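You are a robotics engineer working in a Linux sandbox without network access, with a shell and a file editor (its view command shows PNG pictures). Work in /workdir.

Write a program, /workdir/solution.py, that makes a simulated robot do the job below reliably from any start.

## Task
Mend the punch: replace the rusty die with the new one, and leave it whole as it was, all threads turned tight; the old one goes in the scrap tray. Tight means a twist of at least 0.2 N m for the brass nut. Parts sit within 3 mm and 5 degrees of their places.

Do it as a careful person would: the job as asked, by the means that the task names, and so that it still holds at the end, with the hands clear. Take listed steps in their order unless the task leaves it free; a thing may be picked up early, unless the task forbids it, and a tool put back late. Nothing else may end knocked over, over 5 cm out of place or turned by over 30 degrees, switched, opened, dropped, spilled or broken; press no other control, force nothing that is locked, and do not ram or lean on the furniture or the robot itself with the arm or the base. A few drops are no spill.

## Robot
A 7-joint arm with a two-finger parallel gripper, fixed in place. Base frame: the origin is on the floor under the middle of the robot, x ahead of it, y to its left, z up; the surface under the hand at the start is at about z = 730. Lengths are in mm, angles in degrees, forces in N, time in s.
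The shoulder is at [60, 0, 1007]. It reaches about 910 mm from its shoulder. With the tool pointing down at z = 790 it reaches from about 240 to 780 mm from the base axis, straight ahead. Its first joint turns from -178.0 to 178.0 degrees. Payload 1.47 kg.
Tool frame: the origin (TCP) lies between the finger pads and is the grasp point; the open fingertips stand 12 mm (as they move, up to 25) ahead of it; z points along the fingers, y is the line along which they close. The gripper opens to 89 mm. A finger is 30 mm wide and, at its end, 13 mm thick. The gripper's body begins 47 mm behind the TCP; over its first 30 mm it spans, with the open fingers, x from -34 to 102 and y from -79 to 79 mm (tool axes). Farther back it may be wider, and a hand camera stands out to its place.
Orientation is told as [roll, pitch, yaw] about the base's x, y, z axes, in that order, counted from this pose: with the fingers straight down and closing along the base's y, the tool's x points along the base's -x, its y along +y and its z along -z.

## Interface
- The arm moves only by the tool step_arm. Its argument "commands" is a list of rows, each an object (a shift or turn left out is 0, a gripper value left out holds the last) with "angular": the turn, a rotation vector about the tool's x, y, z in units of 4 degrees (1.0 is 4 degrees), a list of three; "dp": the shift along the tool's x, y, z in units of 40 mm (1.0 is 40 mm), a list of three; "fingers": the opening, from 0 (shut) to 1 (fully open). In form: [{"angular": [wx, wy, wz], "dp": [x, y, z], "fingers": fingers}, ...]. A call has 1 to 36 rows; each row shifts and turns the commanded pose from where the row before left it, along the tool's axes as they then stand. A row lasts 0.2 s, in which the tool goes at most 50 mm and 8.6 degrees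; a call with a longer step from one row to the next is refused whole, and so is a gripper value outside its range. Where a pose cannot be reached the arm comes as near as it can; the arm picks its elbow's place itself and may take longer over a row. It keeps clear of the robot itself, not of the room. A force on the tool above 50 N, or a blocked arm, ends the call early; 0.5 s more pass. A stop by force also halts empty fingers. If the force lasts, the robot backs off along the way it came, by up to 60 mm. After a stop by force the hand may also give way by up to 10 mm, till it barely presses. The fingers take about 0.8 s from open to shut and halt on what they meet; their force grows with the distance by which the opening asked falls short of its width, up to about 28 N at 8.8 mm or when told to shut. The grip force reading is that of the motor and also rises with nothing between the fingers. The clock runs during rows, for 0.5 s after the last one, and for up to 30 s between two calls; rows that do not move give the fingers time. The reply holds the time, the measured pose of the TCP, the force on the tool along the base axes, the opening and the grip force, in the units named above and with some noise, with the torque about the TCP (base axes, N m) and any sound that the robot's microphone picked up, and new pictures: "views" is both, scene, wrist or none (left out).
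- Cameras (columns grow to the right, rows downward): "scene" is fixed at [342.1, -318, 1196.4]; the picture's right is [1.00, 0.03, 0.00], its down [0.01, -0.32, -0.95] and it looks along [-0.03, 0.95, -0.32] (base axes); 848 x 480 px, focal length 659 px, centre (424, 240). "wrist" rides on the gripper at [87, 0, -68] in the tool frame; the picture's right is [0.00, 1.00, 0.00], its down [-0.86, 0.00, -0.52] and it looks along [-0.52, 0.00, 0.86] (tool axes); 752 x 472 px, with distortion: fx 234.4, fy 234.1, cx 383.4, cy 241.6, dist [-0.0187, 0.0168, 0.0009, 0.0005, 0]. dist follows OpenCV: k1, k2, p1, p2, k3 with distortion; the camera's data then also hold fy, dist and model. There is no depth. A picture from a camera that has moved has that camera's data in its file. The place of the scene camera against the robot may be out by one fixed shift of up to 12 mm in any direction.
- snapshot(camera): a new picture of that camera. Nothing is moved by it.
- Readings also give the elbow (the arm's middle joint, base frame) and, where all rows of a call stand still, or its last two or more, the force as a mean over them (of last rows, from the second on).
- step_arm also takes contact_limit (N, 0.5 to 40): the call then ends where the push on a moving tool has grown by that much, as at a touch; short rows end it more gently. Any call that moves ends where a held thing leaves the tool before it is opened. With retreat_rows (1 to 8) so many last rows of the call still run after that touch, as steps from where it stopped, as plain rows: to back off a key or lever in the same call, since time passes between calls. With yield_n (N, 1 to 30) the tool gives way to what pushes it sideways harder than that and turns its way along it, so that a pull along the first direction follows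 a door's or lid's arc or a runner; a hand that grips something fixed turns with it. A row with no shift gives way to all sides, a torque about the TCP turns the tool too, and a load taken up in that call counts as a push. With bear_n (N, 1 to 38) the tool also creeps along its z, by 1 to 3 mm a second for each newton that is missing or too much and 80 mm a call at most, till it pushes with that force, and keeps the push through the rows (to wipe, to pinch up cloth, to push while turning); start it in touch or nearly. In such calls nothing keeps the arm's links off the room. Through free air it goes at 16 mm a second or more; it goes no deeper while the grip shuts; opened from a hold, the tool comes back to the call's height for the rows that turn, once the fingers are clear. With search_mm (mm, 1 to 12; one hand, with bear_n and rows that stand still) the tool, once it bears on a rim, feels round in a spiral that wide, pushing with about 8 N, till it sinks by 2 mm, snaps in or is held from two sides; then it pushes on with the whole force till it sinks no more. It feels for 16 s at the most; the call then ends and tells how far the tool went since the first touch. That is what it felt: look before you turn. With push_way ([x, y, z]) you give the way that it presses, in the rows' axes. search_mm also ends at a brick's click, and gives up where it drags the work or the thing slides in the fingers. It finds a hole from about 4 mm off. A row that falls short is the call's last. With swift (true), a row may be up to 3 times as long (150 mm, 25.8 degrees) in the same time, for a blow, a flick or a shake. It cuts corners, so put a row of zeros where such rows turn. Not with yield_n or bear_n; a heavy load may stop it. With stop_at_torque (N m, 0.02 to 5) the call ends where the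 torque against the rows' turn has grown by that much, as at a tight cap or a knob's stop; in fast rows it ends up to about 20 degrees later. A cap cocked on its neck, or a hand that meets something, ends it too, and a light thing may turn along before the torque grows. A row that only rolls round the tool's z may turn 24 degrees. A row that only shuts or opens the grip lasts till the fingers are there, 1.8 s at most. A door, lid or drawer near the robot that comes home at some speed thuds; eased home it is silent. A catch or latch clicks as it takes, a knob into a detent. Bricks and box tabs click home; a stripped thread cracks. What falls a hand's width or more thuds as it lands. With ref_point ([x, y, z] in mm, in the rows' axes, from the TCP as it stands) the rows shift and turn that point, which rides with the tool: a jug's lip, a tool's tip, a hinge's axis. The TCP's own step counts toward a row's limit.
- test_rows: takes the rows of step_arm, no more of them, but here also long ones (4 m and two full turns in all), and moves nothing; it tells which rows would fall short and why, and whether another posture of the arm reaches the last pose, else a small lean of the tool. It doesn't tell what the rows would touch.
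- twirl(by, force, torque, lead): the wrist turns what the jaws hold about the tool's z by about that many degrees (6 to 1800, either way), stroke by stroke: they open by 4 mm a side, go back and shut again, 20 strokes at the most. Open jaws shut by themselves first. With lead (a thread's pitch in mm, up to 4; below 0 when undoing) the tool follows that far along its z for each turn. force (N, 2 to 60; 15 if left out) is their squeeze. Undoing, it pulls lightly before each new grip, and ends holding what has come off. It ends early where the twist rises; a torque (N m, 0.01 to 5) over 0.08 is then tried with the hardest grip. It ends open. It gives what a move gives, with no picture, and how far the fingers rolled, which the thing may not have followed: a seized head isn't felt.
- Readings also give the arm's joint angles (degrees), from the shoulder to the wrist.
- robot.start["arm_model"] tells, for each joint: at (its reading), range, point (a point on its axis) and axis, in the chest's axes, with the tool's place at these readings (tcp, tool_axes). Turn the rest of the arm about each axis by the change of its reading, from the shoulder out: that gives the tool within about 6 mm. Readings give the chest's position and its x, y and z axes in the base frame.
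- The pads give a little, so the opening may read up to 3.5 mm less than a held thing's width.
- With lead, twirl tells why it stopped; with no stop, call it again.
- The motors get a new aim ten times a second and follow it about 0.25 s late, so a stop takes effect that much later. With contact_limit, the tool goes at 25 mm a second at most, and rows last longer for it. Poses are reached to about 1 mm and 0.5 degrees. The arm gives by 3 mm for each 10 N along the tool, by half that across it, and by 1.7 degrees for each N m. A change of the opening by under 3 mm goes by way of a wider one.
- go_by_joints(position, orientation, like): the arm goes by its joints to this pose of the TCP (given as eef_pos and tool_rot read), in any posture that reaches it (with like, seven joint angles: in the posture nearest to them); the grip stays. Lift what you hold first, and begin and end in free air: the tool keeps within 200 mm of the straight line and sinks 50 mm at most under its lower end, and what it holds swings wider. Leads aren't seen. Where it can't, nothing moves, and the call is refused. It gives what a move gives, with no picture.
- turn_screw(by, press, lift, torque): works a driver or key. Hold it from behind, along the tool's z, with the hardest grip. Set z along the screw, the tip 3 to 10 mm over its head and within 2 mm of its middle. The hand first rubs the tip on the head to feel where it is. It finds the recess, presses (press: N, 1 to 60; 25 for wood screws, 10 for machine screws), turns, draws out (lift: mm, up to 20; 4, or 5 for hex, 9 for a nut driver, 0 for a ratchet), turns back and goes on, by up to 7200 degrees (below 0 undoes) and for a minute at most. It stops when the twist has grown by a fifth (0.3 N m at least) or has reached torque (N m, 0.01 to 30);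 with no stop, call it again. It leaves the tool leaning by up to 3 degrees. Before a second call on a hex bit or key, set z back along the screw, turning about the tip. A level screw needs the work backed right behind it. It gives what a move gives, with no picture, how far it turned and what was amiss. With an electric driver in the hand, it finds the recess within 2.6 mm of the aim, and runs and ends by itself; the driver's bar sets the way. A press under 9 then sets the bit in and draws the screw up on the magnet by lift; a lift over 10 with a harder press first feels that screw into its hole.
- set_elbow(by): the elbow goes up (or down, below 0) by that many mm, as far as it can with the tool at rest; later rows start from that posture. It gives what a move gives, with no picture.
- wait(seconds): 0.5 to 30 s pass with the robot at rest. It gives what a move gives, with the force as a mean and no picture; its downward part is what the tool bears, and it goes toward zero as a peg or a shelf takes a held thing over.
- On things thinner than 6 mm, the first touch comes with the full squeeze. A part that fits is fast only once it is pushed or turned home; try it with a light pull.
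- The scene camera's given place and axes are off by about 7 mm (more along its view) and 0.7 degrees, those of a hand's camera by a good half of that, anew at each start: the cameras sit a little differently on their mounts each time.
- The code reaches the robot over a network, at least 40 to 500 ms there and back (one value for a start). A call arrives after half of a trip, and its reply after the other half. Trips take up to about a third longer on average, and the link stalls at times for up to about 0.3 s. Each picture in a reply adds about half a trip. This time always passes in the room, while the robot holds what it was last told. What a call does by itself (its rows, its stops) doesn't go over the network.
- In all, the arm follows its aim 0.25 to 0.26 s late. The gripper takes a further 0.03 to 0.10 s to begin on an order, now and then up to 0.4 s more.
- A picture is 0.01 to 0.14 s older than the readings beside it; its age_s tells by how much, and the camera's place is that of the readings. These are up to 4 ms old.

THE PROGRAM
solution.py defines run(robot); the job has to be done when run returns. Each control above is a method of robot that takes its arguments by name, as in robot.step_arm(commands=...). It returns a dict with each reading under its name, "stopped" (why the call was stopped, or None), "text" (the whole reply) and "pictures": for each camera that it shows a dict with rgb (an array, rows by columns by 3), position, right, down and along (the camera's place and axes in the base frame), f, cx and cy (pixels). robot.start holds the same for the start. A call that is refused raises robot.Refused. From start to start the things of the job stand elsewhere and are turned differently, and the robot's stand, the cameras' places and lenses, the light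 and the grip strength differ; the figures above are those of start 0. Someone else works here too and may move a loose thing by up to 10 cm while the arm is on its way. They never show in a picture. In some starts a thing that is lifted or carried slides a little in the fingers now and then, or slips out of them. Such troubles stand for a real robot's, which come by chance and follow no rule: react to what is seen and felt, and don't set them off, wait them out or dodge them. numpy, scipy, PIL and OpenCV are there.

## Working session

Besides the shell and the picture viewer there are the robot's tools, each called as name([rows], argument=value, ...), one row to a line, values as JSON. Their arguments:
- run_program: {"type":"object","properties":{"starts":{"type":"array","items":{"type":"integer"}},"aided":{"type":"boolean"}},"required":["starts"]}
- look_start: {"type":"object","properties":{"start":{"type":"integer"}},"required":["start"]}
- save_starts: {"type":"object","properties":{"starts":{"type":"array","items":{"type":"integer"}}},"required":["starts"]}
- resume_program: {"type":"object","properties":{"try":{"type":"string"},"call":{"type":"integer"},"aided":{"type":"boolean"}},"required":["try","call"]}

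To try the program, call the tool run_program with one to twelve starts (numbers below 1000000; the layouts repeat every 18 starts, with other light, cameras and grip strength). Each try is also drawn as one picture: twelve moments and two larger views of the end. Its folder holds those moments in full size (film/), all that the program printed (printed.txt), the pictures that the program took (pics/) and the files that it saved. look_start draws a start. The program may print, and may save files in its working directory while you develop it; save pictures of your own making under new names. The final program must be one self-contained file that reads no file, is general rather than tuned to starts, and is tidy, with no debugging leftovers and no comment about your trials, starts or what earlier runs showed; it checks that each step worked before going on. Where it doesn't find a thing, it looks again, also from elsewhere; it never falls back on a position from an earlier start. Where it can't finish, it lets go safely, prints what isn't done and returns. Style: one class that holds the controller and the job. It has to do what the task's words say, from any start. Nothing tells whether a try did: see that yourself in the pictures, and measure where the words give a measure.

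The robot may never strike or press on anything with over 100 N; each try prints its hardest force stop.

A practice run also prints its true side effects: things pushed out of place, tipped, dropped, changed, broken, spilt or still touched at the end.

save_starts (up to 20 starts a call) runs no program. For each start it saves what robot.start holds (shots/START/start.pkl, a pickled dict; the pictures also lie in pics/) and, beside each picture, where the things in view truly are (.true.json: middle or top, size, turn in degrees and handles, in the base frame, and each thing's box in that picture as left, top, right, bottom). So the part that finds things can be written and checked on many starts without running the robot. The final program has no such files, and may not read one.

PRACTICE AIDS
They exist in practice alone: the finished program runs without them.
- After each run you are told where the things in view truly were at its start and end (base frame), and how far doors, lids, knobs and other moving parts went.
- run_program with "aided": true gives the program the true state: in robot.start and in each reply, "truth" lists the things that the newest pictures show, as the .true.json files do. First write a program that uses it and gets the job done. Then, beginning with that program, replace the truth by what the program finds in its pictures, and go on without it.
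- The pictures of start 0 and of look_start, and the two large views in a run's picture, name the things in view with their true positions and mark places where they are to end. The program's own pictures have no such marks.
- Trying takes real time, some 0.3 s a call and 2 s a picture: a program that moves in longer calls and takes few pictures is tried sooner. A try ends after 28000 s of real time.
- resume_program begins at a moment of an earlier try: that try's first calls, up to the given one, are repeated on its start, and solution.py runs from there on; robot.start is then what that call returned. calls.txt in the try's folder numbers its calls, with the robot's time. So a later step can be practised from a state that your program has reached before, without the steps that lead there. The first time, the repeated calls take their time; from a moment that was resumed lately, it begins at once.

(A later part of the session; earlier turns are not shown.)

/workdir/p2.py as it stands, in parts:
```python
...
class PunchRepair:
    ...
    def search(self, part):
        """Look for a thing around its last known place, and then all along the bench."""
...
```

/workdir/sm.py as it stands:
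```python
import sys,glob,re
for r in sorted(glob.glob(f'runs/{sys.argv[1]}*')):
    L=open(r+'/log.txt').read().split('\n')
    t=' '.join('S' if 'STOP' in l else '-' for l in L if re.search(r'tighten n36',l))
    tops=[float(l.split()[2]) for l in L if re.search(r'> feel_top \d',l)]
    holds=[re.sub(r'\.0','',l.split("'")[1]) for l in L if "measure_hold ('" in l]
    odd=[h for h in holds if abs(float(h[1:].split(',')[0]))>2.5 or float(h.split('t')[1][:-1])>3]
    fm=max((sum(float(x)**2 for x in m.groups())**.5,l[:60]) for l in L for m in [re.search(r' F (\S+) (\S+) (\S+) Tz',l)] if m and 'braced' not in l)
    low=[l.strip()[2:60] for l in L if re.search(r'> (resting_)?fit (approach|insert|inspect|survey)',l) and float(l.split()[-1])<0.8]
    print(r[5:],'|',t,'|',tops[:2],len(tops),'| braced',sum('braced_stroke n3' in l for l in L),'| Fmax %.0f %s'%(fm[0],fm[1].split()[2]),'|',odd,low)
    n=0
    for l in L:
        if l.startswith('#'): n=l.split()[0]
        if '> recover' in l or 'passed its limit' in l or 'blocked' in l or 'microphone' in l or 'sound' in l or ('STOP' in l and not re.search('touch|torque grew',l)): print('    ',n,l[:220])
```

run_program(starts=[198,200,202,203,205,208,209,214], aided=true)

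```text
start 198: the program ran to its end; ended at 1586 s after 896 calls; force stops 0; side effects: none; picture: runs/049_start198/film.png
truly, at the start (base frame, mm): die middle [464.0, 469.0, 739.0], turned -152.0 degrees; stripper pad middle [304.0, 431.0, 777.0], turned -45.0 degrees; punch head middle [304.0, 431.0, 795.0], turned -45.0 degrees; brass nut middle [269.0, 467.0, 803.0], turned -45.0 degrees; brass nut middle [339.0, 396.0, 803.0], turned -45.0 degrees; rusty die middle [304.0, 431.0, 761.0], turned -45.0 degrees; scrap tray top [205.0, 686.0, 734.0], turned -45.0 degrees; scrap tray middle [205.0, 686.0, 745.0], turned -45.0 degrees
truly, at the end (base frame, mm): die middle [304.0, 432.0, 761.0], turned -45.0 degrees; stripper pad middle [304.0, 431.0, 777.0], turned -45.0 degrees; punch head middle [304.0, 432.0, 795.0], turned -45.0 degrees; brass nut middle [269.0, 467.0, 803.0], turned 11.0 degrees; brass nut middle [339.0, 396.0, 803.0], turned 37.0 degrees; rusty die middle [203.0, 684.0, 743.0], turned 45.0 degrees; scrap tray middle [205.0, 686.0, 745.0], turned -45.0 degrees; leaflet middle [579.0, 583.0, 863.0], turned -47.0 degrees
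Trying again: the nut slipped out of the fingers.
Trying again: the head needs a better grip.
The punch has its new die, and the rusty one is in the scrap tray.

start 200: the program ran to its end; ended at 1229 s after 757 calls; force stops 0; side effects: none; picture: runs/049_start200/film.png
truly, at the start (base frame, mm): die middle [340.0, 408.0, 739.0], turned -115.0 degrees; stripper pad middle [163.0, 502.0, 777.0], turned -45.0 degrees; punch head middle [163.0, 502.0, 795.0], turned -45.0 degrees; brass nut middle [127.0, 537.0, 803.0], turned -45.0 degrees; brass nut middle [198.0, 467.0, 803.0], turned -45.0 degrees; rusty die middle [163.0, 502.0, 761.0], turned -45.0 degrees; scrap tray top [63.0, 757.0, 734.0], turned -45.0 degrees; scrap tray middle [63.0, 757.0, 745.0], turned -45.0 degrees
truly, at the end (base frame, mm): stripper pad middle [163.0, 502.0, 777.0], turned -45.0 degrees; punch head middle [162.0, 502.0, 795.0], turned -46.0 degrees; brass nut middle [127.0, 537.0, 803.0], turned -96.0 degrees; brass nut middle [198.0, 467.0, 803.0], turned 65.0 degrees; rusty die middle [64.0, 762.0, 743.0], turned -136.0 degrees; scrap tray top [63.0, 757.0, 734.0], turned -45.0 degrees; scrap tray middle [63.0, 757.0, 745.0], turned -45.0 degrees; leaflet middle [416.0, 669.0, 863.0], turned -56.0 degrees
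The punch has its new die, and the rusty one is in the scrap tray.

start 202: the program ran to its end; ended at 1217 s after 820 calls; force stops 0; side effects: none; picture: runs/049_start202/film.png
truly, at the start (base frame, mm): die middle [282.0, 573.0, 739.0], turned 150.0 degrees; stripper pad middle [127.0, 537.0, 777.0], turned -45.0 degrees; punch head middle [127.0, 537.0, 795.0], turned -45.0 degrees; brass nut middle [92.0, 573.0, 803.0], turned -45.0 degrees; brass nut middle [163.0, 502.0, 803.0], turned -45.0 degrees; rusty die middle [127.0, 537.0, 761.0], turned -45.0 degrees; scrap tray top [28.0, 792.0, 734.0], turned -45.0 degrees
truly, at the end (base frame, mm): die middle [127.0, 537.0, 761.0], turned -45.0 degrees; stripper pad middle [128.0, 537.0, 777.0], turned -45.0 degrees; punch head middle [127.0, 537.0, 795.0], turned -45.0 degrees; brass nut middle [92.0, 573.0, 803.0], turned -90.0 degrees; brass nut middle [163.0, 502.0, 803.0], turned 76.0 degrees; rusty die middle [29.0, 803.0, 743.0], turned -134.0 degrees; scrap tray top [28.0, 792.0, 734.0], turned -45.0 degrees; scrap tray middle [28.0, 792.0, 745.0], turned -45.0 degrees; leaflet middle [296.0, 896.0, 863.0], turned -44.0 degrees
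Trying again: the rusty die slipped out of the fingers.
The punch has its new die, and the rusty one is in the scrap tray.

start 203: the program ran to its end; ended at 1415 s after 763 calls; force stops 0; side effects: none; picture: runs/049_start203/film.png
truly, at the start (base frame, mm): die middle [519.0, 403.0, 739.0], turned 50.0 degrees; stripper pad middle [304.0, 431.0, 777.0], turned -45.0 degrees; punch head middle [304.0, 431.0, 795.0], turned -45.0 degrees; brass nut middle [269.0, 467.0, 803.0], turned -45.0 degrees; brass nut middle [339.0, 396.0, 803.0], turned -45.0 degrees; rusty die middle [304.0, 431.0, 761.0], turned -45.0 degrees; scrap tray top [205.0, 686.0, 734.0], turned -45.0 degrees
truly, at the end (base frame, mm): die middle [305.0, 431.0, 761.0], turned -45.0 degrees; stripper pad middle [304.0, 432.0, 777.0], turned -45.0 degrees; punch head middle [304.0, 432.0, 795.0], turned -45.0 degrees; brass nut middle [269.0, 467.0, 803.0], turned 99.0 degrees; brass nut middle [339.0, 396.0, 803.0], turned -21.0 degrees; rusty die middle [206.0, 685.0, 743.0], turned 45.0 degrees; scrap tray top [205.0, 686.0, 734.0], turned -45.0 degrees; scrap tray middle [205.0, 686.0, 745.0], turned -45.0 degrees; leaflet middle [596.0, 634.0, 863.0], turned -41.0 degrees
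Trying again: the fingers missed the nut.
The punch has its new die, and the rusty one is in the scrap tray.

start 205: the program ran to its end; ended at 1252 s after 745 calls; force stops 0; side effects: none; picture: runs/049_start205/film.png
truly, at the start (base frame, mm): die middle [378.0, 385.0, 739.0], turned -39.0 degrees; stripper pad middle [163.0, 502.0, 777.0], turned -45.0 degrees; punch head middle [163.0, 502.0, 795.0], turned -45.0 degrees; brass nut middle [127.0, 537.0, 803.0], turned -45.0 degrees; brass nut middle [198.0, 467.0, 803.0], turned -45.0 degrees; rusty die middle [163.0, 502.0, 761.0], turned -45.0 degrees; scrap tray top [63.0, 757.0, 734.0], turned -45.0 degrees
truly, at the end (base frame, mm): die middle [163.0, 502.0, 761.0], turned -45.0 degrees; stripper pad middle [163.0, 502.0, 777.0], turned -45.0 degrees; punch head middle [163.0, 502.0, 795.0], turned -46.0 degrees; brass nut middle [127.0, 537.0, 803.0], turned 77.0 degrees; brass nut middle [198.0, 467.0, 803.0], turned -101.0 degrees; rusty die middle [64.0, 761.0, 743.0], turned -137.0 degrees; scrap tray top [63.0, 757.0, 734.0], turned -45.0 degrees; scrap tray middle [63.0, 757.0, 745.0], turned -45.0 degrees; leaflet middle [376.0, 744.0, 863.0], turned -41.0 degrees
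The punch has its new die, and the rusty one is in the scrap tray.

start 208: the program ran to its end; ended at 1523 s after 800 calls; force stops 0; side effects: none; picture: runs/049_start208/film.png
truly, at the start (base frame, mm): die middle [524.0, 95.0, 739.0], turned 126.0 degrees; stripper pad middle [420.0, 240.0, 777.0], turned -90.0 degrees; punch head middle [420.0, 240.0, 795.0], turned -90.0 degrees; brass nut middle [420.0, 290.0, 803.0], turned -90.0 degrees; brass nut middle [420.0, 190.0, 803.0], turned -90.0 degrees; rusty die middle [420.0, 240.0, 761.0], turned -90.0 degrees; scrap tray top [530.0, 490.0, 734.0], turned -90.0 degrees
truly, at the end (base frame, mm): die middle [420.0, 240.0, 761.0], turned -90.0 degrees; stripper pad middle [421.0, 240.0, 777.0], turned -90.0 degrees; punch head middle [420.0, 240.0, 795.0], turned -90.0 degrees; brass nut middle [420.0, 290.0, 803.0], turned 70.0 degrees; brass nut middle [420.0, 190.0, 803.0], turned -42.0 degrees; rusty die middle [540.0, 500.0, 743.0], turned -90.0 degrees; scrap tray top [532.0, 490.0, 734.0], turned -90.0 degrees; scrap tray middle [532.0, 490.0, 745.0], turned -90.0 degrees; leaflet middle [739.0, 271.0, 863.0], turned -86.0 degrees
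Trying again: the rusty die slipped out of the fingers.
Trying again: the rusty die slipped out of the fingers.
Trying again: the rusty die slipped out of the fingers.
The punch has its new die, and the rusty one is in the scrap tray.

start 209: the program ran to its end; ended at 1102 s after 739 calls; force stops 0; side effects: none; picture: runs/049_start209/film.png
truly, at the start (base frame, mm): die middle [401.0, 348.0, 739.0], turned 166.0 degrees; stripper pad middle [304.0, 502.0, 777.0], turned -45.0 degrees; punch head middle [304.0, 502.0, 795.0], turned -45.0 degrees; brass nut middle [269.0, 537.0, 803.0], turned -45.0 degrees; brass nut middle [339.0, 467.0, 803.0], turned -45.0 degrees; rusty die middle [304.0, 502.0, 761.0], turned -45.0 degrees; scrap tray top [205.0, 757.0, 734.0], turned -45.0 degrees
truly, at the end (base frame, mm): die middle [304.0, 502.0, 761.0], turned -45.0 degrees; stripper pad middle [304.0, 502.0, 777.0], turned -46.0 degrees; punch head middle [304.0, 502.0, 795.0], turned -46.0 degrees; brass nut middle [269.0, 537.0, 803.0], turned 97.0 degrees; brass nut middle [339.0, 467.0, 803.0], turned 38.0 degrees; rusty die middle [206.0, 762.0, 743.0], turned 44.0 degrees; scrap tray top [205.0, 757.0, 734.0], turned -45.0 degrees; scrap tray middle [205.0, 757.0, 745.0], turned -45.0 degrees; leaflet middle [554.0, 746.0, 863.0], turned -52.0 degrees
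The punch has its new die, and the rusty one is in the scrap tray.

start 214: the program ran to its end; ended at 1534 s after 929 calls; force stops 0; side effects: none; picture: runs/049_start214/film.png
truly, at the start (base frame, mm): die middle [488.0, -33.0, 739.0], turned 80.0 degrees; stripper pad middle [420.0, 190.0, 777.0], turned -90.0 degrees; punch head middle [420.0, 190.0, 795.0], turned -90.0 degrees; brass nut middle [420.0, 240.0, 803.0], turned -90.0 degrees; brass nut middle [420.0, 140.0, 803.0], turned -90.0 degrees; rusty die middle [420.0, 190.0, 761.0], turned -90.0 degrees; scrap tray top [530.0, 440.0, 734.0], turned -90.0 degrees; scrap tray middle [530.0, 440.0, 745.0], turned -90.0 degrees
truly, at the end (base frame, mm): die middle [420.0, 190.0, 761.0], turned -91.0 degrees; stripper pad middle [420.0, 190.0, 777.0], turned -91.0 degrees; punch head middle [420.0, 190.0, 795.0], turned -90.0 degrees; brass nut middle [420.0, 240.0, 803.0], turned -125.0 degrees; brass nut middle [420.0, 140.0, 803.0], turned -68.0 degrees; rusty die middle [529.0, 439.0, 743.0], turned 0.0 degrees; scrap tray top [530.0, 440.0, 734.0], turned -90.0 degrees; scrap tray middle [530.0, 440.0, 745.0], turned -90.0 degrees; leaflet middle [651.0, 90.0, 863.0], turned -85.0 degrees
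Trying again: the fingers missed the new die.
Trying again: the new die needs a better grip.
Trying again: the new die needs a better grip.
The punch has its new die, and the rusty one is in the scrap tray.
```

```bash
cd /workdir; for r in runs/049*; do echo == $r; grep -hE "PROBE|> feel_top [0-9]" $r/log.txt | sed -e 's/  > feel_top//' -e 's/PROBE //' -e 's/\(past [0-9.-]*\).*/\1/' | cut -c1-60 | tr '\n' ';' | cut -c1-1100; echo; done; python sm.py 049 | grep -v "sank" | cut -c1-230; pgrep -f t17.py; wc -l o1.txt o2.txt; cat > t25.py <<'EOF'
import re,numpy as np
n=0
for l in open('o1.txt').readlines()+open('o2.txt').readlines():
    m=re.findall(r"\((-?[\d.]+),(-?[\d.]+),(-?[\d.]+)\|(-?[\d.]+),t([\d.]+)\)",l); s=re.search(r", ([\d.-]+)\) -> .* ([\d.-]+) \d+s",l)
    if not s or len(m)<2: print('??',l.strip()); continue
    a,b=np.array(m,float)[:2]; s0,s1=map(float,s.groups()); n+=1
    if abs(s0-s1)>0.06 or np.abs(a[:3]-b[:3]).max()>2.5 and max(s0,s1)>0.45: print(l.strip())
print(n)
EOF
python t25.py
```

```text
== runs/049_start198
 106.1; 105.8; 113.6; 107.1; 106.4; 113.4; 107.1; 106.2;stop L -131.0 36;left L -63.0 46;stop R -49.0 36;left R -49.0 36;stop L -130.0 36;left L -130.0 36;stop R -49.0 36;left R -65.0 36;stop L -131.0 36;left L -149.0 36;flip R final -65.0 flip 10.0 past 75.0;flip L final -148.0 flip -81.0 past 67.0;

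== runs/049_start200
 106.0; 106.0; 113.6; 107.0; 106.4; 113.7; 106.9; 106.4;stop L -121.0 36;left L -49.0 46;stop R -124.0 36;left R -124.0 36;stop L -105.0 36;left L -105.0 36;stop R -124.0 36;left R -141.0 36;stop L -105.0 36;left L -123.0 36;flip R final -141.0 flip -70.0 past 71.0;flip L final -123.0 flip -69.0 past 54.0;

== runs/049_start202
 106.3; 106.1; 113.6; 107.3; 106.6; 113.6; 106.9; 106.7;stop L -202.0 36;left L -130.0 46;stop R -193.0 36;left R -193.0 36;stop L -176.0 36;left L -176.0 36;stop R -193.0 36;left R -211.0 36;stop L -175.0 36;left L -200.0 36;flip R final -211.0 flip -128.0 past 83.0;flip L final -200.0 flip -137.0 past 63.0;

== runs/049_start203
 106.1; 106.1; 113.7; 107.0; 106.4; 113.6; 107.0; 106.7;stop L -144.0 36;left L -72.0 46;stop R -168.0 36;left R -168.0 36;stop L -125.0 36;left L -125.0 36;stop R -168.0 36;left R -188.0 36;stop L -125.0 36;left L -147.0 36;flip R final -188.0 flip -117.0 past 71.0;flip L final -147.0 flip -75.0 past 72.0;

== runs/049_start205
 106.2; 105.9; 113.7; 106.9; 106.8; 113.6; 106.8; 106.3;stop L -227.0 36;left L -162.0 46;stop R -119.0 36;left R -119.0 36;stop L -211.0 36;left L -211.0 36;stop R -119.0 36;left R -140.0 36;stop L -212.0 36;left L -241.0 36;flip R final -140.0 flip -51.0 past 89.0;flip L final -241.0 flip -168.0 past 73.0;

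== runs/049_start208
 106.0; 106.3; 113.7; 107.0; 106.3; 113.6; 107.3; 106.7;stop L -100.0 36;left L -27.0 46;stop R -192.0 36;left R -192.0 36;stop L -77.0 36;left L -77.0 36;stop R -192.0 36;left R -217.0 36;stop L -77.0 36;left L -99.0 36;flip R final -217.0 flip -142.0 past 75.0;flip L final -99.0 flip -41.0 past 58.0;

== runs/049_start209
 106.1; 106.1; 113.5; 107.1; 106.5; 113.7; 107.2; 106.4;stop L -168.0 36;left L -99.0 46;stop R -102.0 36;left R -102.0 36;stop L -159.0 36;left L -159.0 36;stop R -102.0 36;left R -120.0 36;stop L -159.0 36;left L -175.0 36;flip R final -120.0 flip -30.0 past 90.0;flip L final -176.0 flip -105.0 past 71.0;

== runs/049_start214
 106.1; 106.0; 113.6; 107.1; 106.5; 113.8; 106.6;stop L -163.0 36;left L -97.0 36;stop R -249.0 36;left R -249.0 36;stop L -133.0 36;left L -133.0 36;stop R -249.0 36;left R -263.0 36;stop L -134.0 36;left L -150.0 36;flip R final -263.0 flip -182.0 past 81.0;flip L final -150.0 flip -96.0 past 54.0;

049_start198 | - S S S S S | [106.1, 105.8] 8 | braced 6 | Fmax 7 screw_on | [] ['resting_fit approach (0.4,0.9,43.0|0.0,t0.0) 0.78', 'resting_fit approach (0.1,-0.1,22.0|-0.1,t0.0) 0.79']
     #124   > recover the nut slipped out of the fingers
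     #380   > recover the head needs a better grip
049_start200 | - S - S S S S | [106.0, 106.0] 8 | braced 6 | Fmax 7 tighten_nuts | [] []
049_start202 | - S - S S S S | [106.3, 106.1] 8 | braced 6 | Fmax 7 take_off.unscrew | [] []
     #235 #235 372.8 scrap.approach.travel n28 (-46.8,-0.4,119.6|-16.4,t4.1) F -1.8 -0.6 0.0 Tz -0.04 w 0.1 q13 73 15 q7 -27 STOP row 9: the held thing left the tool
     #237   > recover the rusty die slipped out of the fingers
049_start203 | - S - S S S S | [106.1, 106.1] 8 | braced 6 | Fmax 7 take_off.unscrew | [] []
     #300   > recover the fingers missed the nut
049_start205 | - - S - S S S S | [106.2, 105.9] 8 | braced 6 | Fmax 5 take_off.unscrew | [] ['resting_fit approach (187.4,-38.5,0.0|-0.9,t0.0) 0.0']
049_start208 | S - S S S S | [106.0, 106.3] 8 | braced 5 | Fmax 6 take_off.unscrew | [] ['fit survey (-3.0,-4.2,0.0|-0.3,t0.0) 0.0', 'resting_fit approach (-0.0,-0.0,22.0|-0.2,t0.0) 0.7', 'resting_fit approach (-261.9,120.3,-4.3|-
     #197 #197 398.3 scrap.approach.travel n29 (-26.9,-1.5,120.5|9.0,t0.2) F 0.1 0.2 -0.6 Tz -0.01 w 0.0 q13 17 20 q7 -60 STOP row 7: the held thing left the tool
     #199   > recover the rusty die slipped out of the fingers
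     #216 #216 444.9 scrap.approach.travel n36 (-1.1,0.8,64.5|180.0,t0.6) F 0.9 0.0 0.6 Tz 0.01 w 0.0 q13 12 21 q7 128 STOP row 1: the held thing left the tool
     #218   > recover the rusty die slipped out of the fingers
     #236 #236 507.4 scrap.approach.travel n36 (-122.0,-1.3,103.7|-50.0,t0.8) F -0.3 -0.3 -1.4 Tz 0.03 w 0.0 q13 2 46 q7 21 STOP row 24: the held thing left the tool
     #238   > recover the rusty die slipped out of the fingers
049_start209 | - S S S S S | [106.1, 106.1] 8 | braced 6 | Fmax 6 screw_on | [] []
049_start214 | - S - - S S S S | [106.1, 106.0] 7 | braced 9 | Fmax 8 take_off.unscrew | [] []
     #290   > recover the fingers missed the new die
     #341   > recover the new die needs a better grip
     #371   > recover the new die needs a better grip
   76 o1.txt
   55 o2.txt
  131 total
start202 392 'head', '(120.0,-11.2,86.6|71.2,t92.4)', 0.1) -> (172.4,44.3,28.1|-4.0,t112.4) 0.71 105s
start202 410 'head', '(-12.2,-2.2,68.4|122.9,t173.5)', 0.03) -> (172.1,44.6,28.1|-4.5,t112.1) 0.71 76s
start202 420 'head', '(173.0,44.5,27.9|-4.6,t113.5)', 0.58) -> (173.0,44.5,27.9|-4.7,t113.5) 0.72 45s
start202 429 'head', '(172.4,44.4,28.3|-4.2,t112.1)', 0.61) -> (172.5,44.4,28.3|-4.2,t112.1) 0.73 19s
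start202 459 'head', '(93.3,26.4,68.2|82.8,t96.6)', 0.19) -> (209.7,-10.0,63.9|-61.9,t89.7) 0.70 75s
start202 469 'head', '(193.4,24.1,63.4|28.1,t96.0)', 0.39) -> (-171.0,276.5,53.3|-168.3,t178.2) 0.26 86s
start202 478 'head', '(117.8,-78.2,80.7|-159.6,t110.1)', 0.08) -> (209.7,-9.9,63.9|-61.8,t89.6) 0.72 74s
start202 487 'head', '(209.4,-10.1,64.1|-61.5,t90.0)', 0.53) -> (3.9,272.7,47.8|-138.0,t173.1) 0.40 79s
start202 496 'head', '(89.6,50.7,59.8|17.9,t75.9)', 0.18) -> (209.8,-9.8,63.7|-61.7,t89.8) 0.70 79s
start17 286 'head', '(-60.4,-54.5,74.3|166.1,t98.4)', 0.24) -> (-160.2,221.3,46.7|-137.5,t176.8) 0.31 87s
start17 316 'head', '(-92.9,-162.6,29.0|174.9,t108.4)', 0.1) -> (-44.2,252.6,45.2|-39.3,t171.1) 0.36 81s
start1 325 'rusty die', '(12.3,110.4,29.2|4.3,t101.9)', 0.49) -> (13.1,105.9,28.3|4.5,t90.6) 0.80 4s
start1 344 'rusty die', '(12.2,110.2,29.4|3.8,t101.9)', 0.49) -> (13.1,105.8,28.5|4.6,t90.6) 0.78 4s
start1 353 'rusty die', '(15.7,106.4,33.5|-174.0,t103.6)', 0.4) -> (12.4,105.7,28.3|4.9,t90.4) 0.58 19s
start204 510 'head', '(79.3,-1.3,34.6|-2.4,t42.1)', 0.53) -> (79.3,-1.3,34.5|-2.4,t42.1) 0.75 91s
start204 519 'head', '(107.7,19.8,72.4|-23.8,t150.3)', 0.41) -> (97.8,1.7,77.7|-12.5,t150.3) 0.81 32s
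start11 402 'rusty die', '(-9.3,0.3,25.7|2.2,t7.8)', 0.0) -> (-261.4,90.9,3.5|95.4,t0.3) 0.85 6s
start11 411 'rusty die', '(-5.2,-0.9,25.0|1.5,t12.2)', 0.0) -> (-261.4,91.1,3.4|95.2,t0.1) 0.81 5s
start11 432 'rusty die', '(0.4,-0.2,24.0|-0.3,t5.1)', 0.0) -> (-262.6,91.1,3.3|94.4,t0.8) 0.82 10s
131
```

```bash
cd /workdir && ls && wc -l p1.py p2.py && cat mk.py
```

```text
base.py
cal.pkl
cal0.pkl
col.pkl
d_.py
dev.py
dr.py
ds.py
e_.py
ed.py
exp.py
exp_bal.py
exp_bal2.py
exp_curve.py
exp_drop.py
exp_probe.py
job1.py
jobcls.py
lg.py
log.txt
m1.py
m2.py
main.py
meas.py
mk.py
o1.txt
o2.txt
old_brace_test.py
p1.py
p1_v028.py
p1_v048.py
p2.py
p2_v023.py
p2_v028.py
p2_v043.py
p2_v047.py
par0.pkl
pics
pl.py
runs
shots
sm.py
solution.py
sr.py
start0
t1.py
t10.py
t11.py
t12.py
t13.py
t14.py
t15.py
t16.py
t17.py
t18.py
t19.py
t2.py
t20.py
t21.py
t22.py
t23.py
t24.py
t25.py
t3.py
t4.py
t5.py
t6.py
t7.py
t8.py
t9.py
tv.py
un.py
v
vw.py
  697 p1.py
 1018 p2.py
 1715 total
import sys,pickle,base64,zlib,ast
d=open('dev.py').read()
if len(sys.argv)>2:
    k=int(sys.argv[2]); c,b=pickle.load(open(f'runs/{sys.argv[1]}/states.pkl','rb'))[k]; print('resume at call',c)
    d=d.replace('#RESUME','RESUME=%r'%base64.b64encode(zlib.compress(pickle.dumps((k,c,b)))))
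s=open('p1.py').read()+open('p2.py').read()+('' if sys.argv[1:]==['final'] else d); ast.parse(s); open('solution.py','w').write(s)
```

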